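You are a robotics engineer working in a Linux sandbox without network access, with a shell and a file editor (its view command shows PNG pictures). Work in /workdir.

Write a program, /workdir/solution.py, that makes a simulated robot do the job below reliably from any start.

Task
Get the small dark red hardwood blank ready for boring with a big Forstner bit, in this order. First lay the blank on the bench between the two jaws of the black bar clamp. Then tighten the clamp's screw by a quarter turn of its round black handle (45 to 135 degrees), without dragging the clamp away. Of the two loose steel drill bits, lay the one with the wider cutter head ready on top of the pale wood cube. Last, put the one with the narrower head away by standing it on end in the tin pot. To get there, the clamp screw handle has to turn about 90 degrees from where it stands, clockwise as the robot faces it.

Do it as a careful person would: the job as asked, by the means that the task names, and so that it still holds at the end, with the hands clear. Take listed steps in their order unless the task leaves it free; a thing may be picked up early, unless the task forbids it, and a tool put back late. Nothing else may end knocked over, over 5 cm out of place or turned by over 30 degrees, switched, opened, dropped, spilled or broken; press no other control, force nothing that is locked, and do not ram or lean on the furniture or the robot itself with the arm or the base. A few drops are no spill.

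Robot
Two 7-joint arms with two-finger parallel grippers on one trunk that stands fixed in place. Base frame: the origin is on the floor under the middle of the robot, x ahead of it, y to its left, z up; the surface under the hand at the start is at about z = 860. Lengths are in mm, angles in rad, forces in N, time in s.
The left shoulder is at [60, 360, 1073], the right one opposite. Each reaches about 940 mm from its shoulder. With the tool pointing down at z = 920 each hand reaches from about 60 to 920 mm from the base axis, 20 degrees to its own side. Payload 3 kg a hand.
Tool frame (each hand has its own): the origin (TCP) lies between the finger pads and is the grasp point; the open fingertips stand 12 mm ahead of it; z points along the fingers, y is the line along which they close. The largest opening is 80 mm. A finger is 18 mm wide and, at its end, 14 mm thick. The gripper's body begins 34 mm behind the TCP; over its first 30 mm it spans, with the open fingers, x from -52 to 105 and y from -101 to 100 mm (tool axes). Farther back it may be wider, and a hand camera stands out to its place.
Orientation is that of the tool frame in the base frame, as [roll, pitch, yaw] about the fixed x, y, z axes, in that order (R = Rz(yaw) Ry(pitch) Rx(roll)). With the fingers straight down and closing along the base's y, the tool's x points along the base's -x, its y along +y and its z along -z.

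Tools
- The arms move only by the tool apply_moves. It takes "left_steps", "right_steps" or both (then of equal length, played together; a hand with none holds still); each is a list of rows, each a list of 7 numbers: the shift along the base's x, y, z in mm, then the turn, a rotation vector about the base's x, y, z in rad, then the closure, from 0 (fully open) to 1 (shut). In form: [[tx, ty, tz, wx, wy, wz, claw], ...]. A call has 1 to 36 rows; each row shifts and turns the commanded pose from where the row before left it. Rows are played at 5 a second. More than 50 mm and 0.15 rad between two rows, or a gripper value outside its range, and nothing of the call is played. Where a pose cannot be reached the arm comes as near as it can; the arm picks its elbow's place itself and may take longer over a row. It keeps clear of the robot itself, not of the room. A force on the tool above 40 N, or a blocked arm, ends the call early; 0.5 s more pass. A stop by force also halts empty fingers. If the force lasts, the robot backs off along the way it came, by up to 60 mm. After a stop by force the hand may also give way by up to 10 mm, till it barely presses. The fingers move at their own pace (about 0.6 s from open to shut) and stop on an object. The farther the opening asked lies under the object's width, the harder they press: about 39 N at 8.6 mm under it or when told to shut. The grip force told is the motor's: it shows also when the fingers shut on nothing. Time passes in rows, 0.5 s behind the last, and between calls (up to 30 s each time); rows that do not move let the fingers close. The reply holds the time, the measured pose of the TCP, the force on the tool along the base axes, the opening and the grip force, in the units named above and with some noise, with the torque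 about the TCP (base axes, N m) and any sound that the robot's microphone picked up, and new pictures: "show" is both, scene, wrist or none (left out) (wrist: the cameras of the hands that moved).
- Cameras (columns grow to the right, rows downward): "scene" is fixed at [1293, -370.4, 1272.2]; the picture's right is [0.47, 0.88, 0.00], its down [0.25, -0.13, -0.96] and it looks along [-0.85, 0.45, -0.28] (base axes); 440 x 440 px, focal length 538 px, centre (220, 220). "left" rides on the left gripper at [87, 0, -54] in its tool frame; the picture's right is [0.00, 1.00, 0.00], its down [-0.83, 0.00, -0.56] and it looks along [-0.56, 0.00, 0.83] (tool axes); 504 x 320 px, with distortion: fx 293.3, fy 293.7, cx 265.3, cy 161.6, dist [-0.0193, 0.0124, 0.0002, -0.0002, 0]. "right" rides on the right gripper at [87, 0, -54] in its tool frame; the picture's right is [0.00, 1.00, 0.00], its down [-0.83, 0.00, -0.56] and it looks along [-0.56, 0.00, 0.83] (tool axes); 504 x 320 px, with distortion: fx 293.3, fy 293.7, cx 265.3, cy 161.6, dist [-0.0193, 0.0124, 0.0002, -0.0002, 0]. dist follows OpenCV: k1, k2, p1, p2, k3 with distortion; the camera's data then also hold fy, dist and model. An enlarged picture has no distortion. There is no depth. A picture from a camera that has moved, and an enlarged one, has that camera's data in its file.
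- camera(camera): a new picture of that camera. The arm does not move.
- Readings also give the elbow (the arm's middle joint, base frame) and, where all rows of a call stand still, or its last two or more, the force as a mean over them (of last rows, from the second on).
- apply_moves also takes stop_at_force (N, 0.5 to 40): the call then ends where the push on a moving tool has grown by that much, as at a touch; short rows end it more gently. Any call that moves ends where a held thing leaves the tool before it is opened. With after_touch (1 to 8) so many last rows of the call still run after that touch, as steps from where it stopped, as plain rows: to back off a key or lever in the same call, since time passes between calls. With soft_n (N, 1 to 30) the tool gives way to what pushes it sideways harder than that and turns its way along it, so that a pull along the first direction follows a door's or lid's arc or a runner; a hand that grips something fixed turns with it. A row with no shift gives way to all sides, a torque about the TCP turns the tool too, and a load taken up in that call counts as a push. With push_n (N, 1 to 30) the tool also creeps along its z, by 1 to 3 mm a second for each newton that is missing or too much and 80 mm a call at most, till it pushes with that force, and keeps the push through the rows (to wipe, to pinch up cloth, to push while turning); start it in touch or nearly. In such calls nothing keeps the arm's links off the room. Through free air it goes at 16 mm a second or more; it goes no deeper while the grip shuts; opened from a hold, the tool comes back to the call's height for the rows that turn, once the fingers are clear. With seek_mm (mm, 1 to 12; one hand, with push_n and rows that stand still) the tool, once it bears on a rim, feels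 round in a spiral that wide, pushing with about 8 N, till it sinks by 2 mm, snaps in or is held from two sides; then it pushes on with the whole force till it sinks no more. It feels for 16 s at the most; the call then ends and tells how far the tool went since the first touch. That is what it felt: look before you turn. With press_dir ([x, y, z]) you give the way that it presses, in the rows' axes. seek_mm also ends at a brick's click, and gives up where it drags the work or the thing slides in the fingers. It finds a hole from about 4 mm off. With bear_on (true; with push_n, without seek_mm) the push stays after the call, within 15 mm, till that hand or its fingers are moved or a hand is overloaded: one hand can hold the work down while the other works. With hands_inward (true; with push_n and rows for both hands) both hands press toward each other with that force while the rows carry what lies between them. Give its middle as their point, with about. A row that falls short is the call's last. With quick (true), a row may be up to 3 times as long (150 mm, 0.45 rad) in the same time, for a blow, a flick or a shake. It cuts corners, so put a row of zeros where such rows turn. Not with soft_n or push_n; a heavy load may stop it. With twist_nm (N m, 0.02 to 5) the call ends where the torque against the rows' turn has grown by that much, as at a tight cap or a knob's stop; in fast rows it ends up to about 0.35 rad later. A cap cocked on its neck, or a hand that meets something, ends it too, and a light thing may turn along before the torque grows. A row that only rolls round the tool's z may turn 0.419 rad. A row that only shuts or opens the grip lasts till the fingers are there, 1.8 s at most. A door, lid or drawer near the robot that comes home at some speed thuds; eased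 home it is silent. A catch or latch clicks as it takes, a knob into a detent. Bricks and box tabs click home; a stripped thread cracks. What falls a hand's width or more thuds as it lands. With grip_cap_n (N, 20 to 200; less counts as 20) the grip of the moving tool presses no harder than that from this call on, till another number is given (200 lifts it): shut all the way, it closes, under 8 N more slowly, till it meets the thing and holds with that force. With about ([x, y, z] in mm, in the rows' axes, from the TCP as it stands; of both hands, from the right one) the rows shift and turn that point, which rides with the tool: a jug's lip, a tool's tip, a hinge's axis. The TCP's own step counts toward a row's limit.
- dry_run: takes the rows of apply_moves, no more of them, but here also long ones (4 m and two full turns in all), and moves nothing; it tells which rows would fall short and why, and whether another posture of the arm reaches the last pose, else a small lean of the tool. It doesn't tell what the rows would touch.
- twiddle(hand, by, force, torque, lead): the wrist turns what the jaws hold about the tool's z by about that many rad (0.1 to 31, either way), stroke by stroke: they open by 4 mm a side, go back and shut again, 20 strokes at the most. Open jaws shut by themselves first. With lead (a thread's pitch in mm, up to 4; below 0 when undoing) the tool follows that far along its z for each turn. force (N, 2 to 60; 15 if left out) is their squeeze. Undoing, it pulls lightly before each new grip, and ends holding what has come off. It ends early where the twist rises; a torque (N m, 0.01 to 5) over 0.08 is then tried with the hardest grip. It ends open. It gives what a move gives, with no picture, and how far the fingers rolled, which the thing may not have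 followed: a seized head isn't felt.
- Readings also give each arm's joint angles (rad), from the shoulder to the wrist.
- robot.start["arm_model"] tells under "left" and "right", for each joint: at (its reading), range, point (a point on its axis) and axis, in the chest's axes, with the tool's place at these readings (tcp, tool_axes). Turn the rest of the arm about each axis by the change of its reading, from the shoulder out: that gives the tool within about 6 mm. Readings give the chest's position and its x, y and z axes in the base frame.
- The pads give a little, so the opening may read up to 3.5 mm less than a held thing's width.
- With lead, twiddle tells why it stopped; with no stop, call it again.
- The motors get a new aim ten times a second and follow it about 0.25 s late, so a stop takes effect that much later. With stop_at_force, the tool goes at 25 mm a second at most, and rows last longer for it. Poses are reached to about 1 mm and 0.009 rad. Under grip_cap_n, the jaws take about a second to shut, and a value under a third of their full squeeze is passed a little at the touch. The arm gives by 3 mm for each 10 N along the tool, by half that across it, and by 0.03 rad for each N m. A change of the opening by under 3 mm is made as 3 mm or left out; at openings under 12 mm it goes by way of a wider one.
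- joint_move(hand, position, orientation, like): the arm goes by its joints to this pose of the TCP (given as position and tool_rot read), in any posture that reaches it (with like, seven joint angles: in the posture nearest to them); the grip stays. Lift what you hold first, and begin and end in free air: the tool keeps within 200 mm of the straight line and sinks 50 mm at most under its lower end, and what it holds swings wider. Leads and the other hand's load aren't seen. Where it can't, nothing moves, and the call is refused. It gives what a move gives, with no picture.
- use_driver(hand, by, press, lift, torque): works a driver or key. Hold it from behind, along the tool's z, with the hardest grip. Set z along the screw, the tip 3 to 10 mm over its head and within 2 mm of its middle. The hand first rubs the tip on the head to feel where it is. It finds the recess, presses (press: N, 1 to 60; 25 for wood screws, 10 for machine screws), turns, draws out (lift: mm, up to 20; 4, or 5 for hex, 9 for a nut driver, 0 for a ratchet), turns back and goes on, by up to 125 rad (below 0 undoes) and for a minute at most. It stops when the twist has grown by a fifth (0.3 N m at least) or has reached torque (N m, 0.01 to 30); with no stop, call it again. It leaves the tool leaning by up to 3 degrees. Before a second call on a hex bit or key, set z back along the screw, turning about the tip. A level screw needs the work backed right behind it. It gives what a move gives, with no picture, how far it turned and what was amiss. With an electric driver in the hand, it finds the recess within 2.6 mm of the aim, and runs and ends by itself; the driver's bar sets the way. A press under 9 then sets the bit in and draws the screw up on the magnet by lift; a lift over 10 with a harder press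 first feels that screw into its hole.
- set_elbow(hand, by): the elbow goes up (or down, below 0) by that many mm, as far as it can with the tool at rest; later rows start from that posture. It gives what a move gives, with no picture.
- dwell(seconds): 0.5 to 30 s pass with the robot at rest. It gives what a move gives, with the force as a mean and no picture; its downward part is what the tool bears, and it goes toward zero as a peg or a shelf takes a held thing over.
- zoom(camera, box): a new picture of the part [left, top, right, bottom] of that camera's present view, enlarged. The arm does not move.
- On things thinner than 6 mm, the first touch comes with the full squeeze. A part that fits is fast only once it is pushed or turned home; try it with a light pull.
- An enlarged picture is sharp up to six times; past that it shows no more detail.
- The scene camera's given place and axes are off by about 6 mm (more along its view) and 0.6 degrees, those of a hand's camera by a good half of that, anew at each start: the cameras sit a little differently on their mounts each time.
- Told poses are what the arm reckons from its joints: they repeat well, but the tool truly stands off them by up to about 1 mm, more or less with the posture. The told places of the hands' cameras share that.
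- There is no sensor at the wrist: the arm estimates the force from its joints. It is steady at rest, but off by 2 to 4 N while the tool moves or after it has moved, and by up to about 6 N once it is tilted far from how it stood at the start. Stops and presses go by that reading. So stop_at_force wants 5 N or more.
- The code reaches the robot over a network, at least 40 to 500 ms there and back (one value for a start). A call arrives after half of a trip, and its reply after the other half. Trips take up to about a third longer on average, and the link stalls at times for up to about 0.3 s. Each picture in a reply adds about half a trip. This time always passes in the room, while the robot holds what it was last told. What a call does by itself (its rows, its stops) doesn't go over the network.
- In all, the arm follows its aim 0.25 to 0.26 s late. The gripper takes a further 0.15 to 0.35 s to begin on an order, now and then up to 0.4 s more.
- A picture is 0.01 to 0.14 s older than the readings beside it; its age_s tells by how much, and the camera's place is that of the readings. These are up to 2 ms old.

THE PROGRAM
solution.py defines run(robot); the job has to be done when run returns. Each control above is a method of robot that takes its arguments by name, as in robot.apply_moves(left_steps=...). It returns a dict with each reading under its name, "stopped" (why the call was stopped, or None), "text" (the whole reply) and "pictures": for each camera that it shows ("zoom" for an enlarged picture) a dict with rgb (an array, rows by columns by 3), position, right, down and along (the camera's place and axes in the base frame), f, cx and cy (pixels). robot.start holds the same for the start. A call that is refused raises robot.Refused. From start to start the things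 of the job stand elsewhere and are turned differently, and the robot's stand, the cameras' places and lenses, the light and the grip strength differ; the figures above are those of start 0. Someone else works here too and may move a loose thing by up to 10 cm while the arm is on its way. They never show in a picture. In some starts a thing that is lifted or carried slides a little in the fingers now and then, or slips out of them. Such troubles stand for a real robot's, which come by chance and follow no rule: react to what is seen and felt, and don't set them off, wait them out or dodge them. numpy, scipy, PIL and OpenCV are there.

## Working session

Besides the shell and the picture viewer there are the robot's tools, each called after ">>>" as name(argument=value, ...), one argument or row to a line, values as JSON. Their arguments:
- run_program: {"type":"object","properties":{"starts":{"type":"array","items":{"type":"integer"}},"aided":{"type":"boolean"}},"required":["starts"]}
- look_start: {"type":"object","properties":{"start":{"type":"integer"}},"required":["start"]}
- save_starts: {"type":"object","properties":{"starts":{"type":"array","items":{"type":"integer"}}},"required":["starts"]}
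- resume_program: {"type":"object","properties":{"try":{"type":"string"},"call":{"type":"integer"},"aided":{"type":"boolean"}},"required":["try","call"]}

Start 0 reads:
time: 0.0
left_position: [488.9, 275.1, 1208.9]
left_tool_rot: [-3.142, 0.0, 3.141]
left_ft_force: [0.0, 0.0, 0.0]
left_ft_torque: [0.0, 0.0, 0.0]
left_width: 79.9
left_grip_force: 0.1
left_joint angles: [0.065, -0.391, 0.108, 2.121, 0.042, 1.41, 0.159]
left_elbow: [15.1, 353.9, 1396.0]
right_position: [608.7, -199.8, 1193.7]
right_tool_rot: [3.141, 0.002, 3.14]
right_ft_force: [0.0, 0.0, 0.0]
right_ft_torque: [0.0, 0.0, 0.0]
right_width: 79.9
right_grip_force: 0.0
right_joint angles: [0.201, 0.026, 0.086, 1.721, -0.002, 1.393, 0.286]
right_elbow: [146.9, -334.7, 1387.0]
chest position: [0.0, -0.1, 1072.9]
chest axes: [[1.0, 0.0, 0.0], [0.0, 1.0, 0.0], [0.0, 0.0, 1.0]]
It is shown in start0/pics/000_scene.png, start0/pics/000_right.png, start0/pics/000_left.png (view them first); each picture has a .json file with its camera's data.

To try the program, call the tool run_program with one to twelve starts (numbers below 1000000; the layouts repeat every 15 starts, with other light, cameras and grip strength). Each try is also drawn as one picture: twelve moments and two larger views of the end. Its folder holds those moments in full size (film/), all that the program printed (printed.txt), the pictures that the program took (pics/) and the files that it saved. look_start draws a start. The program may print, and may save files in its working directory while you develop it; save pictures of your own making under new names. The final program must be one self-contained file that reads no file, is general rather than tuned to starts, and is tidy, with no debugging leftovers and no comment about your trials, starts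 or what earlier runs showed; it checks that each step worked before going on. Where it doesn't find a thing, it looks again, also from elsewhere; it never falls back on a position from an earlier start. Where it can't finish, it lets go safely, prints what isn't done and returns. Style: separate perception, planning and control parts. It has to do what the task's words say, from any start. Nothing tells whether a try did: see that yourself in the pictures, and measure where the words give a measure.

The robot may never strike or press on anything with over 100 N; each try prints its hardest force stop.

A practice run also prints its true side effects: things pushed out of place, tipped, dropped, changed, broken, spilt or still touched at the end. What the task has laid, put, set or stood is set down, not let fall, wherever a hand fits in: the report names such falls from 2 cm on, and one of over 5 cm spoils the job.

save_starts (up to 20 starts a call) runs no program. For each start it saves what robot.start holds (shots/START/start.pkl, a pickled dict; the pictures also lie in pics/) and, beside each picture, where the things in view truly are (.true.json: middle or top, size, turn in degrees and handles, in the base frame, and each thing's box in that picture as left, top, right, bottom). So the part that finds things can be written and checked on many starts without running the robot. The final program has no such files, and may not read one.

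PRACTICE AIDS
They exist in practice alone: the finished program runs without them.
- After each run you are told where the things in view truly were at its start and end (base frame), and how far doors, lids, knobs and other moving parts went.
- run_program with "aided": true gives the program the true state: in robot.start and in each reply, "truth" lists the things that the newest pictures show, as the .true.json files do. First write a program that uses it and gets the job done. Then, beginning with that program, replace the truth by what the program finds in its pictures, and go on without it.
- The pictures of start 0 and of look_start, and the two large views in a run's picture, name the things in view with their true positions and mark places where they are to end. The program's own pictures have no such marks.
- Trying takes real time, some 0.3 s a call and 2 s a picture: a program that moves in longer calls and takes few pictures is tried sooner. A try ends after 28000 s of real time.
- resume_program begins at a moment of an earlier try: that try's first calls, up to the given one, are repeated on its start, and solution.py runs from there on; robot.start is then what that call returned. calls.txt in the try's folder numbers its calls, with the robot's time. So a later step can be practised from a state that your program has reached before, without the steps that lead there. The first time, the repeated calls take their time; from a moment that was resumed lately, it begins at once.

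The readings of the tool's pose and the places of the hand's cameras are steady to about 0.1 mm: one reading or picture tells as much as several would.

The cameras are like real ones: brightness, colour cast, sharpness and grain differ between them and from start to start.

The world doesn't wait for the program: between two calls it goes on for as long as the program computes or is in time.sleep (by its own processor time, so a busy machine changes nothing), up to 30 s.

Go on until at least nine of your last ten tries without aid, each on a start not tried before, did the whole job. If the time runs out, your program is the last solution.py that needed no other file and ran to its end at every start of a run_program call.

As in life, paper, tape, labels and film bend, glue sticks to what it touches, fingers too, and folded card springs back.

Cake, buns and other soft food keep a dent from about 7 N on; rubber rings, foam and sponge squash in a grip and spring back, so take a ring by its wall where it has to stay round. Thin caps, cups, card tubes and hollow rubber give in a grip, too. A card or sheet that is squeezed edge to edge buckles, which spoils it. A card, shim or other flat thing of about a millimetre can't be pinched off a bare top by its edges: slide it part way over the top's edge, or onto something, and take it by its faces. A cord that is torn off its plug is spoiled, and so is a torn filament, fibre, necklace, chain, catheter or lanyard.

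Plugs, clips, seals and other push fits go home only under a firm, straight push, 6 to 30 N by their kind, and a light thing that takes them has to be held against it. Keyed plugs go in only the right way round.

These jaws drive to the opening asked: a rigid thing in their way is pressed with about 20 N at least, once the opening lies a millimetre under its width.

```bash
cd /workdir; ls -laR . | head -50; cat start0/pics/*.json; nproc; free -g; python3 -c "import cv2, scipy, numpy; print(cv2.__version__, scipy.__version__, numpy.__version__)"; pip list 2>/dev/null
```

```text
.:
total 16
drwxr-xr-x  4 agent agent 4096 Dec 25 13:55 .
drwxr-xr-x 22 root  root  4096 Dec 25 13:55 ..
drwxr-xr-x  2 agent agent 4096 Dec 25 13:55 pics
drwxr-xr-x  3 agent agent 4096 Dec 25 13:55 start0

./pics:
total 8
drwxr-xr-x 2 agent agent 4096 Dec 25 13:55 .
drwxr-xr-x 4 agent agent 4096 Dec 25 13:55 ..

./start0:
total 12
drwxr-xr-x 3 agent agent 4096 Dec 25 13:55 .
drwxr-xr-x 4 agent agent 4096 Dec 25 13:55 ..
drwxr-xr-x 2 agent agent 4096 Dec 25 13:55 pics

./start0/pics:
total 736
drwxr-xr-x 2 agent agent   4096 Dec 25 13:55 .
drwxr-xr-x 3 agent agent   4096 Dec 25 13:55 ..
-rw-r--r-- 1 agent agent    272 Jan  1  1970 000_left.json
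-rw-r--r-- 1 agent agent 241052 Jan  1  1970 000_left.png
-rw-r--r-- 1 agent agent    272 Jan  1  1970 000_right.json
-rw-r--r-- 1 agent agent 195096 Jan  1  1970 000_right.png
-rw-r--r-- 1 agent agent    197 Jan  1  1970 000_scene.json
-rw-r--r-- 1 agent agent 291961 Jan  1  1970 000_scene.png
{"position": [402.4, 274.9, 1261.9], "right": [-0.0002, 1.0, 0.0001], "down": [0.8266, 0.0001, 0.5627], "along": [0.5627, 0.0002, -0.8266], "f": 293.3, "cx": 265.3, "cy": 161.6, "fy": 293.7, "dist": [-0.0193, 0.0124, 0.0002, -0.0002, 0], "model": "radial", "age_s": 0.021}{"position": [521.3, -199.1, 1246.0], "right": [0.0014, 1.0, 0.0003], "down": [0.826, -0.0013, 0.5637], "along": [0.5637, -0.0005, -0.826], "f": 293.3, "cx": 265.3, "cy": 161.6, "fy": 293.7, "dist": [-0.0193, 0.0124, 0.0002, -0.0002, 0], "model": "radial", "age_s": 0.018}{"position": [1293.0, -370.4, 1272.2], "right": [0.4736, 0.8807, 0.0], "down": [0.2463, -0.1324, -0.9601], "along": [-0.8456, 0.4547, -0.2796], "f": 537.8, "cx": 220.0, "cy": 220.0, "age_s": 0.088}2
               total        used        free      shared  buff/cache   available
Mem:               3           0           3           0           0           3
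Swap:              0           0           0
4.12.0 1.16.1 2.3.5
```

View /workdir/start0/pics/000_scene.png

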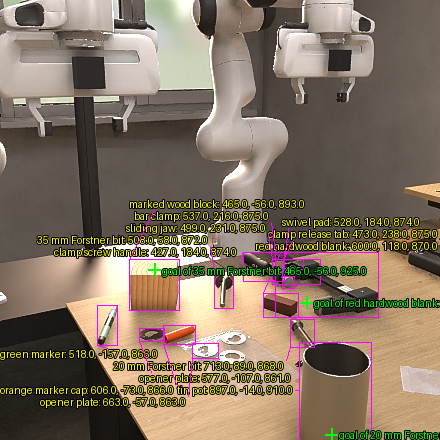

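View /workdir/start0/pics/000_right.png

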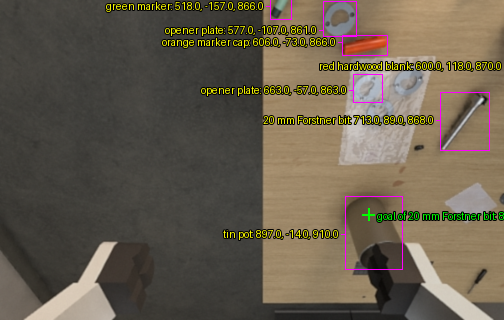

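View /workdir/start0/pics/000_left.png

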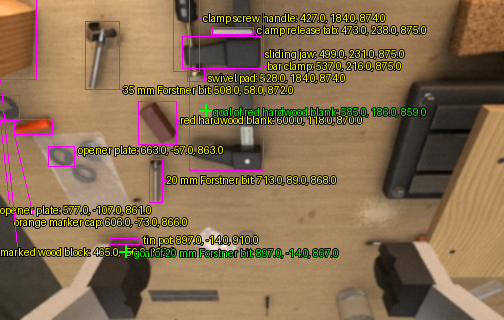

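>>> save_starts(
  starts=[0,1,2,3,4,5,6,7,8,9,10,11,12,13,14],
)

```text
shots/0: start.pkl, pics/000_scene.true.json, pics/000_right.true.json, pics/000_left.true.json
shots/1: start.pkl, pics/000_scene.true.json, pics/000_right.true.json, pics/000_left.true.json
shots/2: start.pkl, pics/000_scene.true.json, pics/000_right.true.json, pics/000_left.true.json
shots/3: start.pkl, pics/000_scene.true.json, pics/000_right.true.json, pics/000_left.true.json
shots/4: start.pkl, pics/000_scene.true.json, pics/000_right.true.json, pics/000_left.true.json
shots/5: start.pkl, pics/000_scene.true.json, pics/000_right.true.json, pics/000_left.true.json
shots/6: start.pkl, pics/000_scene.true.json, pics/000_right.true.json, pics/000_left.true.json
shots/7: start.pkl, pics/000_scene.true.json, pics/000_right.true.json, pics/000_left.true.json
shots/8: start.pkl, pics/000_scene.true.json, pics/000_right.true.json, pics/000_left.true.json
shots/9: start.pkl, pics/000_scene.true.json, pics/000_right.true.json, pics/000_left.true.json
shots/10: start.pkl, pics/000_scene.true.json, pics/000_right.true.json, pics/000_left.true.json
shots/11: start.pkl, pics/000_scene.true.json, pics/000_right.true.json, pics/000_left.true.json
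shots/12: start.pkl, pics/000_scene.true.json, pics/000_right.true.json, pics/000_left.true.json
shots/13: start.pkl, pics/000_scene.true.json, pics/000_right.true.json, pics/000_left.true.json
shots/14: start.pkl, pics/000_scene.true.json, pics/000_right.true.json, pics/000_left.true.json
```

>>> look_start(
  start=1,
)

```text
time: 0.0
left_position: [578.0, 298.7, 1213.4]
left_tool_rot: [-3.141, 0.0, 3.141]
left_ft_force: [0.0, 0.0, 0.0]
left_ft_torque: [0.0, 0.0, 0.0]
left_width: 79.9
left_grip_force: 0.0
left_joint angles: [0.079, -0.129, 0.037, 1.852, 0.005, 1.419, 0.113]
left_elbow: [101.0, 354.0, 1396.9]
right_position: [534.9, -122.2, 1237.3]
right_tool_rot: [-3.141, 0.0, -3.141]
right_ft_force: [0.0, 0.0, 0.0]
right_ft_torque: [0.0, 0.0, 0.0]
right_width: 79.9
right_grip_force: 0.1
right_joint angles: [0.372, -0.091, 0.087, 1.749, 0.009, 1.485, 0.459]
right_elbow: [107.1, -334.0, 1394.9]
chest position: [-0.2, 0.0, 1073.0]
chest axes: [[1.0, -0.0002, 0.0], [0.0002, 1.0, 0.0], [0.0, 0.0, 1.0]]
pictures: runs/002_start1/pics/000_scene.png, runs/002_start1/pics/000_right.png, runs/002_start1/pics/000_left.png
```

```bash
cd /workdir; cat shots/0/pics/000_scene.true.json; echo; python3 -c "
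import pickle
s=pickle.load(open('shots/0/start.pkl','rb'))
for k,v in s.items():
    if k=='pictures':
        for c,p in v.items(): print(c,{a:(b.shape if hasattr(b,'shape') else b) for a,b in p.items()})
    else: print(k,repr(v))
"; ls shots/0/pics
```

```text
{"time_s": 0.0, "things": [{"name": "red hardwood blank", "centre": [600.0, 118.0, 870.0], "size": [56.0, 22.0, 21.0], "yaw": 24.0, "tilt": 0, "foot_top_z": [860.0, 881.0], "box": [263, 293, 298, 317]}, {"name": "clamp jaws", "top": [585.0, 186.0, 859.0], "size": [100.0, 100.0], "yaw": 180.0}, {"name": "clamp screw handle", "centre": [427.0, 184.0, 874.0], "handles": [[415.0, 184.0, 874.0]], "moves": "turns", "axis": [1.0, 0.0, 0.0], "pivot": [515.0, 184.0, 874.0], "now": 0.0, "shut_open": [0.0, 2880.0], "box": [243, 252, 284, 281]}, {"name": "35 mm Forstner bit", "centre": [508.0, 58.0, 872.0], "size": [35.0, 35.0, 91.0], "yaw": -90.0, "tilt": 99, "foot_top_z": [844.0, 900.0], "box": [214, 271, 233, 308]}, {"name": "marked block top", "top": [465.0, -56.0, 925.0], "size": [77.0, 76.0], "yaw": -118.0}, {"name": "20 mm Forstner bit", "centre": [713.0, 89.0, 868.0], "size": [20.0, 20.0, 91.0], "yaw": -90.0, "tilt": 94, "foot_top_z": [853.0, 883.0], "box": [290, 319, 314, 347]}, {"name": "tin pot", "centre": [897.0, -14.0, 910.0], "size": [72.0, 72.0, 100.0], "yaw": 67.0, "tilt": 0, "foot_top_z": [860.0, 960.0], "box": [299, 342, 371, 440]}, {"name": "clamp release tab", "centre": [473.0, 238.0, 875.0], "moves": "turns", "axis": [0.0, -0.03, 1.0], "pivot": [475.0, 262.0, 876.0], "now": -0.0, "shut_open": [0.0, 7.0], "box": [283, 259, 303, 269]}, {"name": "sliding jaw", "centre": [499.0, 231.0, 875.0], "handles": [[498.0, 249.0, 891.0]], "moves": "slides", "axis": [1.0, 0.0, 0.0], "now": -0.0, "shut_open": [100.0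, -60.0], "box": [272, 259, 320, 284]}, {"name": "green marker", "centre": [518.0, -157.0, 866.0], "size": [12.0, 12.0, 128.0], "yaw": -118.0, "tilt": 90, "foot_top_z": [859.0, 873.0], "box": [97, 305, 117, 345]}, {"name": "opener plate", "centre": [577.0, -107.0, 861.0], "size": [39.0, 37.0, 2.0], "yaw": -70.0, "tilt": 0, "foot_top_z": [860.0, 862.0], "box": [139, 328, 164, 341]}, {"name": "swivel pad", "centre": [528.0, 184.0, 874.0], "moves": "slides", "axis": [1.0, 0.0, 0.0], "now": 0.0, "shut_open": [-1.0, 25.0], "box": [282, 276, 294, 288]}, {"name": "orange marker cap", "centre": [606.0, -73.0, 866.0], "size": [16.0, 14.0, 52.0], "yaw": -169.0, "tilt": 90, "foot_top_z": [857.0, 876.0], "box": [163, 325, 195, 344]}, {"name": "bar clamp", "centre": [537.0, 216.0, 875.0], "size": [274.0, 111.0, 30.0], "yaw": 180.0, "tilt": 2, "foot_top_z": [858.0, 891.0], "box": [275, 252, 378, 317]}, {"name": "marked wood block", "centre": [465.0, -56.0, 893.0], "size": [77.0, 76.0, 66.0], "yaw": -118.0, "tilt": 0, "foot_top_z": [860.0, 925.0], "box": [129, 259, 179, 310]}, {"name": "opener plate", "centre": [663.0, -57.0, 863.0], "size": [39.0, 37.0, 2.0], "yaw": -20.0, "tilt": 1, "foot_top_z": [861.0, 864.0], "box": [192, 343, 218, 358]}]}
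stopped None
text 'time: 0.0\nleft_position: [488.9, 275.1, 1208.9]\nleft_tool_rot: [-3.142, 0.0, 3.141]\nleft_ft_force: [0.0, 0.0, 0.0]\nleft_ft_torque: [0.0, 0.0, 0.0]\nleft_width: 79.9\nleft_grip_force: 0.1\nleft_joint angles: [0.065, -0.391, 0.108, 2.121, 0.042, 1.41, 0.159]\nleft_elbow: [15.1, 353.9, 1396.0]\nright_position: [608.7, -199.8, 1193.7]\nright_tool_rot: [3.141, 0.002, 3.14]\nright_ft_force: [0.0, 0.0, 0.0]\nright_ft_torque: [0.0, 0.0, 0.0]\nright_width: 79.9\nright_grip_force: 0.0\nright_joint angles: [0.201, 0.026, 0.086, 1.721, -0.002, 1.393, 0.286]\nright_elbow: [146.9, -334.7, 1387.0]\nchest position: [0.0, -0.1, 1072.9]\nchest axes: [[1.0, 0.0, 0.0], [0.0, 1.0, 0.0], [0.0, 0.0, 1.0]]'
time 0.0
left_position [488.9, 275.1, 1208.9]
left_tool_rot [-3.142, 0.0, 3.141]
left_ft_force [0.0, 0.0, 0.0]
left_ft_torque [0.0, 0.0, 0.0]
left_width 79.9
left_grip_force 0.1
left_joint angles [0.065, -0.391, 0.108, 2.121, 0.042, 1.41, 0.159]
left_elbow [15.1, 353.9, 1396.0]
right_position [608.7, -199.8, 1193.7]
right_tool_rot [3.141, 0.002, 3.14]
right_ft_force [0.0, 0.0, 0.0]
right_ft_torque [0.0, 0.0, 0.0]
right_width 79.9
right_grip_force 0.0
right_joint angles [0.201, 0.026, 0.086, 1.721, -0.002, 1.393, 0.286]
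right_elbow [146.9, -334.7, 1387.0]
chest position [0.0, -0.1, 1072.9]
chest axes [[1.0, 0.0, 0.0], [0.0, 1.0, 0.0], [0.0, 0.0, 1.0]]
scene {'position': (3,), 'right': (3,), 'down': (3,), 'along': (3,), 'f': 537.8, 'cx': 220.0, 'cy': 220.0, 'age_s': 0.088, 'rgb': (440, 440, 3)}
right {'position': (3,), 'right': (3,), 'down': (3,), 'along': (3,), 'f': 293.3, 'cx': 265.3, 'cy': 161.6, 'fy': 293.7, 'dist': (5,), 'model': 'radial', 'age_s': 0.018, 'rgb': (320, 504, 3)}
left {'position': (3,), 'right': (3,), 'down': (3,), 'along': (3,), 'f': 293.3, 'cx': 265.3, 'cy': 161.6, 'fy': 293.7, 'dist': (5,), 'model': 'radial', 'age_s': 0.021, 'rgb': (320, 504, 3)}
arm_model {'left': {'at': [0.0637, -0.39026, 0.10873, 2.12058, 0.04154, 1.40953, 0.15813], 'range': [[-2.86234, 2.86234], [-1.72788, 1.72788], [-2.86234, 2.86234], [0.10472, 3.03687], [-2.86234, 2.86234], [-0.57596, 3.12414], [-3.64774, 2.07694]], 'point': [[60.0, 360.0, 0.0], [60.0, 360.0, 0.0], [-60.0, 367.7, 292.2], [15.2, 353.9, 323.4], [402.0, 288.9, 343.0], [402.0, 288.9, 343.0], [488.9, 275.1, 236.0]], 'axis': [[0.0, 0.0, -1.0], [0.0637, 0.998, 0.0], [0.3796, -0.0242, -0.9248], [0.1635, 0.9857, 0.0413], [-0.9747, 0.1549, 0.1608], [0.157, 0.9876, 0.0003], [0.0002, -0.0004, 1.0]], 'slides': [False, False, False, False, False, False, False], 'tcp': [488.9, 275.2, 136.0], 'tool_axes': [[-1.0, -0.0005, 0.0002], [-0.0005, 1.0, 0.0004], [-0.0002, 0.0004, -1.0]]}, 'right': {'at': [0.20001, 0.02618, 0.08517, 1.72124, -0.00192, 1.39312, 0.28711], 'range': [[-2.86234, 2.86234], [-1.72788, 1.72788], [-2.86234, 2.86234], [0.10472, 3.03687], [-2.86234, 2.86234], [-0.57596, 3.12414], [-3.64774, 2.07694]], 'point': [[60.0, -360.0, 0.0], [60.0, -360.0, 0.0], [68.1, -358.4, 315.9], [147.3, -335.1, 313.7], [523.9, -224.7, 327.5], [523.9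, -224.7, 327.5], [608.5, -199.9, 220.6]], 'axis': [[0.0, 0.0, 1.0], [-0.1987, 0.9801, 0.0], [0.0257, 0.0052, 0.9997], [-0.2814, 0.9596, 0.0022], [0.9446, 0.2774, -0.1756], [-0.2817, 0.9595, 0.0003], [0.0011, 0.0006, -1.0]], 'slides': [False, False, False, False, False, False, False], 'tcp': [608.6, -199.8, 120.6], 'tool_axes': [[-1.0, 0.0015, -0.0011], [0.0015, 1.0, 0.0006], [0.0011, 0.0006, -1.0]]}}
000_left.json
000_left.png
000_left.true.json
000_right.json
000_right.png
000_right.true.json
000_scene.json
000_scene.png
000_scene.true.json
```

```bash
cd /workdir; mkdir -p dev; cat > dev/sum.py <<'E'
import json,pickle,sys,glob
for s in range(15):
    th={}
    for c in ['scene','left','right']:
        for t in json.load(open(f'shots/{s}/pics/000_{c}.true.json'))['things']:
            th.setdefault(t['name']+str(t.get('centre',t.get('top'))),(t,[]))[1].append(c[0])
    st=pickle.load(open(f'shots/{s}/start.pkl','rb'))
    print('=====',s,st['left_position'],st['right_position'],st['pictures']['scene']['position'],st['pictures']['scene']['along'], st['pictures']['scene']['f'], st['chest position'])
    for k in sorted(th):
        t,c=th[k]
        print('  ',t['name'],t.get('centre',t.get('top')),t.get('size',''),t.get('yaw',''),t.get('tilt',''),t.get('axis',''),t.get('now',''),''.join(c))
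E
python3 dev/sum.py
```

```text
===== 0 [488.9, 275.1, 1208.9] [608.7, -199.8, 1193.7] [1293.  -370.4 1272.2] [-0.8456  0.4547 -0.2796] 537.8 [0.0, -0.1, 1072.9]
   20 mm Forstner bit [713.0, 89.0, 868.0] [20.0, 20.0, 91.0] -90.0 94   slr
   35 mm Forstner bit [508.0, 58.0, 872.0] [35.0, 35.0, 91.0] -90.0 99   slr
   bar clamp [537.0, 216.0, 875.0] [274.0, 111.0, 30.0] 180.0 2   slr
   clamp jaws [585.0, 186.0, 859.0] [100.0, 100.0] 180.0    slr
   clamp release tab [473.0, 238.0, 875.0]    [0.0, -0.03, 1.0] -0.0 slr
   clamp screw handle [427.0, 184.0, 874.0]    [1.0, 0.0, 0.0] 0.0 slr
   green marker [518.0, -157.0, 866.0] [12.0, 12.0, 128.0] -118.0 90   slr
   marked block top [465.0, -56.0, 925.0] [77.0, 76.0] -118.0    slr
   marked wood block [465.0, -56.0, 893.0] [77.0, 76.0, 66.0] -118.0 0   slr
   opener plate [577.0, -107.0, 861.0] [39.0, 37.0, 2.0] -70.0 0   slr
   opener plate [663.0, -57.0, 863.0] [39.0, 37.0, 2.0] -20.0 1   slr
   orange marker cap [606.0, -73.0, 866.0] [16.0, 14.0, 52.0] -169.0 90   slr
   red hardwood blank [600.0, 118.0, 870.0] [56.0, 22.0, 21.0] 24.0 0   slr
   sliding jaw [499.0, 231.0, 875.0]    [1.0, 0.0, 0.0] -0.0 slr
   swivel pad [528.0, 184.0, 874.0]    [1.0, 0.0, 0.0] 0.0 slr
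   tin pot [897.0, -14.0, 910.0] [72.0, 72.0, 100.0] 67.0 0   slr
===== 1 [578.0, 298.7, 1213.4] [534.9, -122.2, 1237.3] [1142.2 -501.4 1292.9] [-0.6571  0.6937 -0.2949] 402.7 [-0.2, 0.0, 1073.0]
   20 mm Forstner bit [763.0, 39.0, 868.0] [20.0, 20.0, 91.0] -90.0 94   slr
   35 mm Forstner bit [558.0, 8.0, 872.0] [35.0, 35.0, 91.0] -90.0 99   slr
   Forstner bit [690.0, 550.0, 1179.0]    [0.0, 0.0, -1.0] 0.0 slr
   clamp jaws [635.0, 136.0, 859.0] [100.0, 100.0] 180.0    slr
   clamp release tab [523.0, 187.0, 875.0]    [0.0, -0.03, 1.0] -0.0 slr
   clamp screw handle [477.0, 134.0, 874.0]    [1.0, 0.0, 0.0] 0.0 slr
   drill press lamp switch [711.0, 496.0, 1342.0]    [-1.0, 0.0, 0.0] -14.0 slr
   drill press power switch [669.0, 496.0, 1338.0]    [-1.0, 0.0, 0.0] -14.0 slr
   drill quill [690.0, 550.0, 1274.0]    [0.0, 0.0, -1.0] -0.0 slr
   drill table [689.0, 557.0, 1000.0]    [0.0, 0.0, 1.0] -0.0 slr
   marked block top [515.0, -106.0, 925.0] [77.0, 76.0] -118.0    slr
   marked wood block [515.0, -106.0, 893.0] [77.0, 76.0, 66.0] -118.0 0   slr
   red hardwood blank [643.0, -46.0, 870.0] [56.0, 22.0, 21.0] -102.0 0   slr
   sliding jaw [549.0, 180.0, 875.0]    [1.0, 0.0, 0.0] -0.0 slr
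   speed dial [697.0, 489.0, 1284.0]    [0.0, 1.0, 0.0] -55.0 slr
   tin pot [848.0, 280.0, 910.0] [72.0, 72.0, 100.0] -159.0 0   slr
===== 2 [447.2, 378.3, 1258.5] [584.3, -168.5, 1269.8] [1275.2  267.6 1401. ] [-0.864  -0.1829 -0.4692] 461.9 [0.1, 0.1, 1073.0]
   20 mm Forstner bit [763.0, 89.0, 868.0] [20.0, 20.0, 91.0] -90.0 94   slr
   35 mm Forstner bit [558.0, 58.0, 872.0] [35.0, 35.0, 91.0] -90.0 99   slr
   Forstner bit [690.0, 600.0, 1179.0]    [0.0, 0.0, -1.0] 0.0 slr
   clamp jaws [635.0, 186.0, 859.0] [100.0, 100.0] 180.0    slr
   clamp release tab [523.0, 237.0, 875.0]    [0.0, -0.03, 1.0] -0.0 slr
   clamp screw handle [477.0, 184.0, 874.0]    [1.0, 0.0, 0.0] 0.0 slr
   drill table [689.0, 607.0, 1000.0]    [0.0, 0.0, 1.0] -0.0 slr
   green marker [568.0, -157.0, 866.0] [12.0, 12.0, 128.0] -118.0 90   slr
   marked block top [541.0, -63.0, 925.0] [77.0, 76.0] 85.0    slr
   marked wood block [541.0, -63.0, 893.0] [77.0, 76.0, 66.0] 85.0 0   slr
   opener plate [627.0, -107.0, 861.0] [39.0, 37.0, 2.0] -70.0 0   slr
   orange marker cap [656.0, -73.0, 866.0] [16.0, 14.0, 52.0] -169.0 90   slr
   red hardwood blank [636.0, 11.0, 870.0] [56.0, 22.0, 21.0] 83.0 0   slr
   sanding block [515.0, 570.0, 875.0] [110.0, 62.0, 30.0] -84.0 0   slr
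   sliding jaw [549.0, 230.0, 875.0]    [1.0, 0.0, 0.0] -0.0 slr
   tin pot [748.0, 350.0, 910.0] [72.0, 72.0, 100.0] -7.0 0   slr
===== 3 [632.7, 230.0, 1190.8] [639.7, -215.5, 1253.6] [ 522.7 -739.7 1350.1] [ 0.0374  0.9313 -0.3622] 464.6 [0.1, -0.1, 1072.9]
   20 mm Forstner bit [813.0, -11.0, 868.0] [20.0, 20.0, 91.0] -90.0 94   slr
   35 mm Forstner bit [608.0, -42.0, 872.0] [35.0, 35.0, 91.0] -90.0 99   slr
   Forstner bit [740.0, 500.0, 1179.0]    [0.0, 0.0, -1.0] 0.0 slr
   bar clamp [637.0, 116.0, 875.0] [274.0, 111.0, 30.0] 180.0 2   slr
   clamp jaws [685.0, 86.0, 859.0] [100.0, 100.0] 180.0    slr
   clamp release tab [573.0, 137.0, 875.0]    [0.0, -0.03, 1.0] -0.0 slr
   clamp screw handle [527.0, 84.0, 874.0]    [1.0, 0.0, 0.0] 0.0 slr
   drill table [739.0, 507.0, 1000.0]    [0.0, 0.0, 1.0] -0.0 slr
   green marker [618.0, -257.0, 866.0] [12.0, 12.0, 128.0] -118.0 90   slr
   marked block top [565.0, -156.0, 925.0] [77.0, 76.0] -118.0    slr
   marked wood block [565.0, -156.0, 893.0] [77.0, 76.0, 66.0] -118.0 0   slr
   opener plate [677.0, -207.0, 861.0] [39.0, 37.0, 2.0] -70.0 0   slr
   red hardwood blank [698.0, -45.0, 870.0] [56.0, 22.0, 21.0] 89.0 0   slr
   sliding jaw [599.0, 130.0, 875.0]    [1.0, 0.0, 0.0] -0.0 slr
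   swivel pad [628.0, 83.0, 874.0]    [1.0, 0.0, 0.0] 0.0 slr
   tin pot [848.0, 79.0, 910.0] [72.0, 72.0, 100.0] -81.0 0   slr
===== 4 [523.7, 300.8, 1202.7] [549.0, -183.8, 1251.9] [1231.1 -517.5 1313.6] [-0.6793  0.6667 -0.3067] 390.0 [0.0, 0.1, 1073.2]
   20 mm Forstner bit [763.0, -11.0, 868.0] [20.0, 20.0, 91.0] -90.0 94   slr
   35 mm Forstner bit [558.0, -42.0, 872.0] [35.0, 35.0, 91.0] -90.0 99   slr
   Forstner bit [690.0, 500.0, 1179.0]    [0.0, 0.0, -1.0] 0.0 slr
   clamp jaws [635.0, 86.0, 859.0] [100.0, 100.0] 180.0    slr
   clamp release tab [523.0, 137.0, 875.0]    [0.0, -0.03, 1.0] -0.0 slr
   clamp screw handle [477.0, 84.0, 874.0]    [1.0, 0.0, 0.0] 0.0 slr
   drill press lamp switch [711.0, 446.0, 1342.0]    [-1.0, 0.0, 0.0] -14.0 slr
   drill press power switch [669.0, 446.0, 1338.0]    [-1.0, 0.0, 0.0] -14.0 slr
   drill quill [690.0, 500.0, 1274.0]    [0.0, 0.0, -1.0] -0.0 slr
   drill table [689.0, 507.0, 1000.0]    [0.0, 0.0, 1.0] -0.0 slr
   marked block top [515.0, -156.0, 925.0] [77.0, 76.0] -118.0    slr
   marked wood block [515.0, -156.0, 893.0] [77.0, 76.0, 66.0] -118.0 0   slr
   red hardwood blank [655.0, -47.0, 870.0] [56.0, 22.0, 21.0] -14.0 0   slr
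   sanding block [515.0, 470.0, 875.0] [110.0, 62.0, 30.0] -84.0 0   slr
   speed dial [697.0, 439.0, 1284.0]    [0.0, 1.0, 0.0] -55.0 slr
   tin pot [927.0, 235.0, 910.0] [72.0, 72.0, 100.0] 21.0 0   slr
===== 5 [491.2, 390.4, 1234.1] [580.8, -129.0, 1231.5] [1199.9 -398.1 1299.1] [-0.7718  0.5432 -0.3306] 523.2 [0.1, -0.0, 1073.0]
   20 mm Forstner bit [713.0, 89.0, 868.0] [20.0, 20.0, 91.0] -90.0 94   slr
   35 mm Forstner bit [508.0, 58.0, 872.0] [35.0, 35.0, 91.0] -90.0 99   slr
   Forstner bit [640.0, 600.0, 1179.0]    [0.0, 0.0, -1.0] 0.0 slr
   clamp jaws [596.0, 277.0, 859.0] [100.0, 100.0] -174.0    slr
   clamp release tab [479.0, 316.0, 875.0]    [0.0, -0.03, 1.0] -0.0 slr
   clamp screw handle [440.0, 257.0, 874.0]    [0.99, 0.11, 0.0] 0.0 slr
   drill table [639.0, 607.0, 1000.0]    [0.0, 0.0, 1.0] -0.0 slr
   green marker [518.0, -157.0, 866.0] [12.0, 12.0, 128.0] -118.0 90   slr
   marked block top [465.0, -56.0, 925.0] [77.0, 76.0] -118.0    slr
   marked wood block [465.0, -56.0, 893.0] [77.0, 76.0, 66.0] -118.0 0   slr
   opener plate [577.0, -107.0, 861.0] [39.0, 37.0, 2.0] -70.0 0   slr
   orange marker cap [606.0, -73.0, 866.0] [16.0, 14.0, 52.0] -169.0 90   slr
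   red hardwood blank [591.0, 96.0, 870.0] [56.0, 22.0, 21.0] 64.0 0   slr
   sliding jaw [506.0, 312.0, 875.0]    [0.99, 0.11, 0.0] -0.0 slr
   swivel pad [540.0, 268.0, 874.0]    [0.99, 0.11, 0.0] 0.0 slr
   tin pot [884.0, 22.0, 910.0] [72.0, 72.0, 100.0] 105.0 0   slr
===== 6 [470.0, 309.2, 1248.3] [539.6, -123.2, 1192.4] [1263.1 -127.8 1254.5] [-0.8942  0.3568 -0.2704] 449.0 [-0.2, -0.3, 1072.9]
   20 mm Forstner bit [713.0, 89.0, 868.0] [20.0, 20.0, 91.0] -90.0 94   slr
   35 mm Forstner bit [508.0, 58.0, 872.0] [35.0, 35.0, 91.0] -90.0 99   slr
   Forstner bit [640.0, 600.0, 1179.0]    [0.0, 0.0, -1.0] 0.0 slr
   clamp jaws [585.0, 186.0, 859.0] [100.0, 100.0] 180.0    slr
   clamp screw handle [427.0, 184.0, 874.0]    [1.0, 0.0, 0.0] 0.0 slr
   drill press power switch [619.0, 546.0, 1338.0]    [-1.0, 0.0, 0.0] -14.0 slr
   green marker [518.0, -157.0, 866.0] [12.0, 12.0, 128.0] -118.0 90   slr
   marked block top [465.0, -56.0, 925.0] [77.0, 76.0] -118.0    slr
   marked wood block [465.0, -56.0, 893.0] [77.0, 76.0, 66.0] -118.0 0   slr
   opener plate [577.0, -107.0, 861.0] [39.0, 37.0, 2.0] -70.0 0   slr
   opener plate [653.0, -3.0, 863.0] [39.0, 37.0, 2.0] 110.0 0   slr
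   opener plate [663.0, -57.0, 863.0] [39.0, 37.0, 2.0] -20.0 1   slr
   opener plate [699.0, -32.0, 863.0] [39.0, 37.0, 2.0] -130.0 1   slr
   orange marker cap [606.0, -73.0, 866.0] [16.0, 14.0, 52.0] -169.0 90   slr
   red hardwood blank [566.0, -18.0, 870.0] [56.0, 22.0, 21.0] -173.0 0   slr
   tin pot [746.0, 342.0, 910.0] [72.0, 72.0, 100.0] -41.0 0   slr
===== 7 [520.7, 221.1, 1250.6] [488.5, -190.5, 1204.7] [1046.3 -753.6 1241.4] [-0.4674  0.8606 -0.2024] 417.8 [-0.3, 0.1, 1073.1]
   20 mm Forstner bit [763.0, 39.0, 868.0] [20.0, 20.0, 91.0] -90.0 94   slr
   35 mm Forstner bit [558.0, 8.0, 872.0] [35.0, 35.0, 91.0] -90.0 99   slr
   Forstner bit [690.0, 550.0, 1179.0]    [0.0, 0.0, -1.0] 0.0 slr
   clamp jaws [635.0, 136.0, 859.0] [100.0, 100.0] 180.0    slr
   clamp release tab [523.0, 187.0, 875.0]    [0.0, -0.03, 1.0] -0.0 slr
   clamp screw handle [477.0, 134.0, 874.0]    [1.0, 0.0, 0.0] 0.0 slr
   drill press lamp switch [711.0, 496.0, 1342.0]    [-1.0, 0.0, 0.0] -14.0 slr
   drill press power switch [669.0, 496.0, 1338.0]    [-1.0, 0.0, 0.0] -14.0 slr
   drill quill [690.0, 550.0, 1274.0]    [0.0, 0.0, -1.0] -0.0 slr
   green marker [568.0, -207.0, 866.0] [12.0, 12.0, 128.0] -118.0 90   slr
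   marked block top [488.0, -100.0, 925.0] [77.0, 76.0] 1.0    slr
   marked wood block [488.0, -100.0, 893.0] [77.0, 76.0, 66.0] 1.0 0   slr
   opener plate [627.0, -157.0, 861.0] [39.0, 37.0, 2.0] -70.0 0   slr
   red hardwood blank [635.0, -2.0, 870.0] [56.0, 22.0, 21.0] -70.0 0   slr
   speed dial [697.0, 489.0, 1284.0]    [0.0, 1.0, 0.0] -55.0 slr
   tin pot [958.0, -123.0, 910.0] [72.0, 72.0, 100.0] -136.0 0   slr
===== 8 [451.5, 277.0, 1245.9] [604.7, -226.1, 1246.0] [  98.4  698.2 1270.3] [ 0.5388 -0.8027 -0.2557] 443.2 [0.0, 0.2, 1073.0]
   20 mm Forstner bit [763.0, -11.0, 868.0] [20.0, 20.0, 91.0] -90.0 94   slr
   35 mm Forstner bit [558.0, -42.0, 872.0] [35.0, 35.0, 91.0] -90.0 99   slr
   Forstner bit [690.0, 500.0, 1179.0]    [0.0, 0.0, -1.0] 0.0 slr
   clamp jaws [636.0, 152.0, 859.0] [100.0, 100.0] 177.0    slr
   clamp release tab [526.0, 209.0, 875.0]    [0.0, -0.03, 1.0] -0.0 slr
   clamp screw handle [478.0, 157.0, 874.0]    [1.0, -0.05, 0.0] 0.0 slr
   drill table [689.0, 507.0, 1000.0]    [0.0, 0.0, 1.0] -0.0 slr
   green marker [568.0, -257.0, 866.0] [12.0, 12.0, 128.0] -118.0 90   slr
   marked block top [541.0, -156.0, 925.0] [77.0, 76.0] 154.0    slr
   marked wood block [541.0, -156.0, 893.0] [77.0, 76.0, 66.0] 154.0 0   slr
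   opener plate [627.0, -207.0, 861.0] [39.0, 37.0, 2.0] -70.0 0   slr
   opener plate [713.0, -157.0, 863.0] [39.0, 37.0, 2.0] -20.0 1   slr
   orange marker cap [656.0, -173.0, 866.0] [16.0, 14.0, 52.0] -169.0 90   slr
   red hardwood blank [643.0, 7.0, 870.0] [56.0, 22.0, 21.0] -63.0 0   slr
   sliding jaw [552.0, 201.0, 875.0]    [1.0, -0.05, 0.0] -0.0 slr
   tin pot [827.0, 186.0, 910.0] [72.0, 72.0, 100.0] -48.0 0   slr
===== 9 [553.6, 258.8, 1271.7] [535.0, -192.2, 1219.6] [1348.8 -188.6 1319. ] [-0.8704  0.3372 -0.3586] 443.0 [0.1, -0.0, 1073.1]
   20 mm Forstner bit [813.0, 39.0, 868.0] [20.0, 20.0, 91.0] -90.0 94   slr
   35 mm Forstner bit [608.0, 8.0, 872.0] [35.0, 35.0, 91.0] -90.0 99   slr
   Forstner bit [740.0, 550.0, 1179.0]    [0.0, 0.0, -1.0] 0.0 slr
   clamp jaws [685.0, 136.0, 859.0] [100.0, 100.0] 180.0    slr
   clamp release tab [573.0, 187.0, 875.0]    [0.0, -0.03, 1.0] -0.0 slr
   clamp screw handle [527.0, 134.0, 874.0]    [1.0, 0.0, 0.0] 0.0 slr
   green marker [618.0, -207.0, 866.0] [12.0, 12.0, 128.0] -118.0 90   slr
   marked block top [594.0, -104.0, 925.0] [77.0, 76.0] -148.0    slr
   marked wood block [594.0, -104.0, 893.0] [77.0, 76.0, 66.0] -148.0 0   slr
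   opener plate [677.0, -157.0, 861.0] [39.0, 37.0, 2.0] -70.0 0   slr
   opener plate [763.0, -107.0, 863.0] [39.0, 37.0, 2.0] -20.0 1   slr
   orange marker cap [706.0, -123.0, 866.0] [16.0, 14.0, 52.0] -169.0 90   slr
   red hardwood blank [702.0, 41.0, 870.0] [56.0, 22.0, 21.0] 29.0 0   slr
   sliding jaw [599.0, 180.0, 875.0]    [1.0, 0.0, 0.0] -0.0 slr
   swivel pad [628.0, 133.0, 874.0]    [1.0, 0.0, 0.0] 0.0 slr
   tin pot [846.0, 263.0, 910.0] [72.0, 72.0, 100.0] -107.0 0   slr
===== 10 [417.8, 308.3, 1263.6] [529.1, -122.3, 1248.0] [ 568.4 -715.6 1303.9] [-0.1562  0.9412 -0.2995] 450.8 [-0.1, -0.0, 1073.0]
   20 mm Forstner bit [713.0, 39.0, 868.0] [20.0, 20.0, 91.0] -90.0 94   slr
   35 mm Forstner bit [508.0, 8.0, 872.0] [35.0, 35.0, 91.0] -90.0 99   slr
   Forstner bit [640.0, 550.0, 1179.0]    [0.0, 0.0, -1.0] 0.0 slr
   clamp jaws [585.0, 136.0, 859.0] [100.0, 100.0] 180.0    slr
   clamp screw handle [427.0, 134.0, 874.0]    [1.0, 0.0, 0.0] 0.0 slr
   drill press lamp switch [661.0, 496.0, 1342.0]    [-1.0, 0.0, 0.0] -14.0 slr
   drill press power switch [619.0, 496.0, 1338.0]    [-1.0, 0.0, 0.0] -14.0 slr
   drill quill [640.0, 550.0, 1274.0]    [0.0, 0.0, -1.0] -0.0 slr
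   green marker [518.0, -207.0, 866.0] [12.0, 12.0, 128.0] -118.0 90   slr
   marked block top [465.0, -106.0, 925.0] [77.0, 76.0] -118.0    slr
   marked wood block [465.0, -106.0, 893.0] [77.0, 76.0, 66.0] -118.0 0   slr
   opener plate [577.0, -157.0, 861.0] [39.0, 37.0, 2.0] -70.0 0   slr
   orange marker cap [606.0, -123.0, 866.0] [16.0, 14.0, 52.0] -169.0 90   slr
   red hardwood blank [605.0, 30.0, 870.0] [56.0, 22.0, 21.0] 165.0 0   slr
   speed dial [647.0, 489.0, 1284.0]    [0.0, 1.0, 0.0] -55.0 slr
   tin pot [732.0, 279.0, 910.0] [72.0, 72.0, 100.0] -167.0 0   slr
===== 11 [550.1, 259.4, 1248.1] [559.7, -223.4, 1274.5] [1312.7  -67.  1372.8] [-0.8953  0.1543 -0.418 ] 435.2 [0.0, -0.1, 1073.0]
   20 mm Forstner bit [713.0, -11.0, 868.0] [20.0, 20.0, 91.0] -90.0 94   slr
   35 mm Forstner bit [508.0, -42.0, 872.0] [35.0, 35.0, 91.0] -90.0 99   slr
   Forstner bit [640.0, 500.0, 1179.0]    [0.0, 0.0, -1.0] 0.0 slr
   bar clamp [537.0, 116.0, 875.0] [274.0, 111.0, 30.0] 180.0 2   slr
   clamp jaws [585.0, 86.0, 859.0] [100.0, 100.0] 180.0    slr
   clamp release tab [473.0, 138.0, 875.0]    [0.0, -0.03, 1.0] -0.0 slr
   clamp screw handle [427.0, 84.0, 874.0]    [1.0, 0.0, 0.0] 0.0 slr
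   drill table [639.0, 507.0, 1000.0]    [0.0, 0.0, 1.0] -0.0 slr
   green marker [518.0, -257.0, 866.0] [12.0, 12.0, 128.0] -118.0 90   slr
   marked block top [506.0, -144.0, 925.0] [77.0, 76.0] -95.0    slr
   marked wood block [506.0, -144.0, 893.0] [77.0, 76.0, 66.0] -95.0 0   slr
   orange marker cap [606.0, -173.0, 866.0] [16.0, 14.0, 52.0] -169.0 90   slr
   red hardwood blank [585.0, -52.0, 870.0] [56.0, 22.0, 21.0] -70.0 0   slr
   sliding jaw [499.0, 130.0, 875.0]    [1.0, 0.0, 0.0] -0.0 slr
   swivel pad [528.0, 84.0, 874.0]    [1.0, 0.0, 0.0] 0.0 slr
   tin pot [801.0, 244.0, 910.0] [72.0, 72.0, 100.0] -155.0 0   slr
===== 12 [540.8, 301.0, 1231.5] [623.6, -224.5, 1262.1] [1111.7 -476.8 1333. ] [-0.6804  0.628  -0.3777] 417.3 [0.1, -0.1, 1073.0]
   20 mm Forstner bit [763.0, -11.0, 868.0] [20.0, 20.0, 91.0] -90.0 94   slr
   35 mm Forstner bit [558.0, -42.0, 872.0] [35.0, 35.0, 91.0] -90.0 99   slr
   Forstner bit [690.0, 500.0, 1179.0]    [0.0, 0.0, -1.0] 0.0 slr
   clamp jaws [619.0, 155.0, 859.0] [100.0, 100.0] 177.0    slr
   clamp release tab [510.0, 213.0, 875.0]    [0.0, -0.03, 1.0] -0.0 slr
   clamp screw handle [462.0, 161.0, 874.0]    [1.0, -0.05, 0.0] 0.0 slr
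   drill press lamp switch [711.0, 446.0, 1342.0]    [-1.0, 0.0, 0.0] -14.0 slr
   drill press power switch [669.0, 446.0, 1338.0]    [-1.0, 0.0, 0.0] -14.0 slr
   drill quill [690.0, 500.0, 1274.0]    [0.0, 0.0, -1.0] -0.0 slr
   drill table [689.0, 507.0, 1000.0]    [0.0, 0.0, 1.0] -0.0 slr
   marked block top [515.0, -156.0, 925.0] [77.0, 76.0] -118.0    slr
   red hardwood blank [642.0, 0.0, 870.0] [56.0, 22.0, 21.0] 93.0 0   slr
   sliding jaw [536.0, 204.0, 875.0]    [1.0, -0.05, 0.0] -0.0 slr
   speed dial [697.0, 439.0, 1284.0]    [0.0, 1.0, 0.0] -55.0 slr
   swivel pad [563.0, 156.0, 874.0]    [1.0, -0.05, 0.0] 0.0 slr
   tin pot [805.0, 172.0, 910.0] [72.0, 72.0, 100.0] -68.0 0   slr
===== 13 [602.7, 255.0, 1270.8] [605.4, -287.2, 1232.5] [1359.1 -114.5 1351.6] [-0.9048  0.1079 -0.4119] 484.0 [-0.0, 0.1, 1073.1]
   20 mm Forstner bit [813.0, -11.0, 868.0] [20.0, 20.0, 91.0] -90.0 94   slr
   35 mm Forstner bit [608.0, -42.0, 872.0] [35.0, 35.0, 91.0] -90.0 99   slr
   Forstner bit [740.0, 500.0, 1179.0]    [0.0, 0.0, -1.0] 0.0 slr
   clamp jaws [685.0, 86.0, 859.0] [100.0, 100.0] 180.0    slr
   clamp release tab [573.0, 137.0, 875.0]    [0.0, -0.03, 1.0] -0.0 slr
   clamp screw handle [527.0, 84.0, 874.0]    [1.0, 0.0, 0.0] 0.0 slr
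   drill table [739.0, 507.0, 1000.0]    [0.0, 0.0, 1.0] -0.0 slr
   green marker [618.0, -257.0, 866.0] [12.0, 12.0, 128.0] -118.0 90   slr
   marked block top [565.0, -156.0, 925.0] [77.0, 76.0] -118.0    slr
   marked wood block [565.0, -156.0, 893.0] [77.0, 76.0, 66.0] -118.0 0   slr
   opener plate [677.0, -207.0, 861.0] [39.0, 37.0, 2.0] -70.0 0   slr
   opener plate [763.0, -157.0, 863.0] [39.0, 37.0, 2.0] -20.0 1   slr
   orange marker cap [706.0, -173.0, 866.0] [16.0, 14.0, 52.0] -169.0 90   slr
   red hardwood blank [697.0, -20.0, 870.0] [56.0, 22.0, 21.0] 37.0 0   slr
   sliding jaw [599.0, 130.0, 875.0]    [1.0, 0.0, 0.0] -0.0 slr
   tin pot [868.0, 126.0, 910.0] [72.0, 72.0, 100.0] -171.0 0   slr
===== 14 [493.4, 336.6, 1190.9] [473.1, -107.6, 1266.1] [ 784.2 -652.5 1225.2] [-0.2669  0.9427 -0.2002] 425.3 [0.1, -0.0, 1072.9]
   20 mm Forstner bit [813.0, 89.0, 868.0] [20.0, 20.0, 91.0] -90.0 94   slr
   35 mm Forstner bit [608.0, 58.0, 872.0] [35.0, 35.0, 91.0] -90.0 99   slr
   Forstner bit [740.0, 600.0, 1179.0]    [0.0, 0.0, -1.0] 0.0 slr
   clamp jaws [685.0, 186.0, 859.0] [100.0, 100.0] 180.0    slr
   clamp release tab [573.0, 238.0, 875.0]    [0.0, -0.03, 1.0] -0.0 slr
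   clamp screw handle [527.0, 184.0, 874.0]    [1.0, 0.0, 0.0] 0.0 slr
   drill press lamp switch [761.0, 546.0, 1342.0]    [-1.0, 0.0, 0.0] -14.0 slr
   drill press power switch [719.0, 546.0, 1338.0]    [-1.0, 0.0, 0.0] -14.0 slr
   drill quill [740.0, 600.0, 1274.0]    [0.0, 0.0, -1.0] -0.0 slr
   marked block top [587.0, -52.0, 925.0] [77.0, 76.0] 159.0    slr
   marked wood block [587.0, -52.0, 893.0] [77.0, 76.0, 66.0] 159.0 0   slr
   red hardwood blank [697.0, 69.0, 870.0] [56.0, 22.0, 21.0] 105.0 0   slr
   sliding jaw [599.0, 231.0, 875.0]    [1.0, 0.0, 0.0] -0.0 slr
   speed dial [747.0, 539.0, 1284.0]    [0.0, 1.0, 0.0] -55.0 slr
   swivel pad [628.0, 184.0, 874.0]    [1.0, 0.0, 0.0] 0.0 slr
   tin pot [855.0, 219.0, 910.0] [72.0, 72.0, 100.0] -168.0 0   slr
```

```bash
cd /workdir; cat > dev/mont.py <<'E'
import pickle,numpy as np,cv2
for k,ss in enumerate([range(0,6),range(6,12),range(12,15)]):
    rows=[]
    for s in ss:
        st=pickle.load(open(f'shots/{s}/start.pkl','rb'))
        im=st['pictures']['scene']['rgb'].copy()
        im=cv2.resize(im,None,fx=1.4,fy=1.4,interpolation=cv2.INTER_CUBIC)
        cv2.putText(im,str(s),(5,25),0,1,(255,255,0),2)
        rows.append(im)
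    R=[np.hstack(rows[i:i+3]) for i in range(0,len(rows),3)]
    cv2.imwrite(f'dev/m{k}.png',np.vstack(R)[:,:,::-1])
E
python3 dev/mont.py
```

```text
(no output)
```

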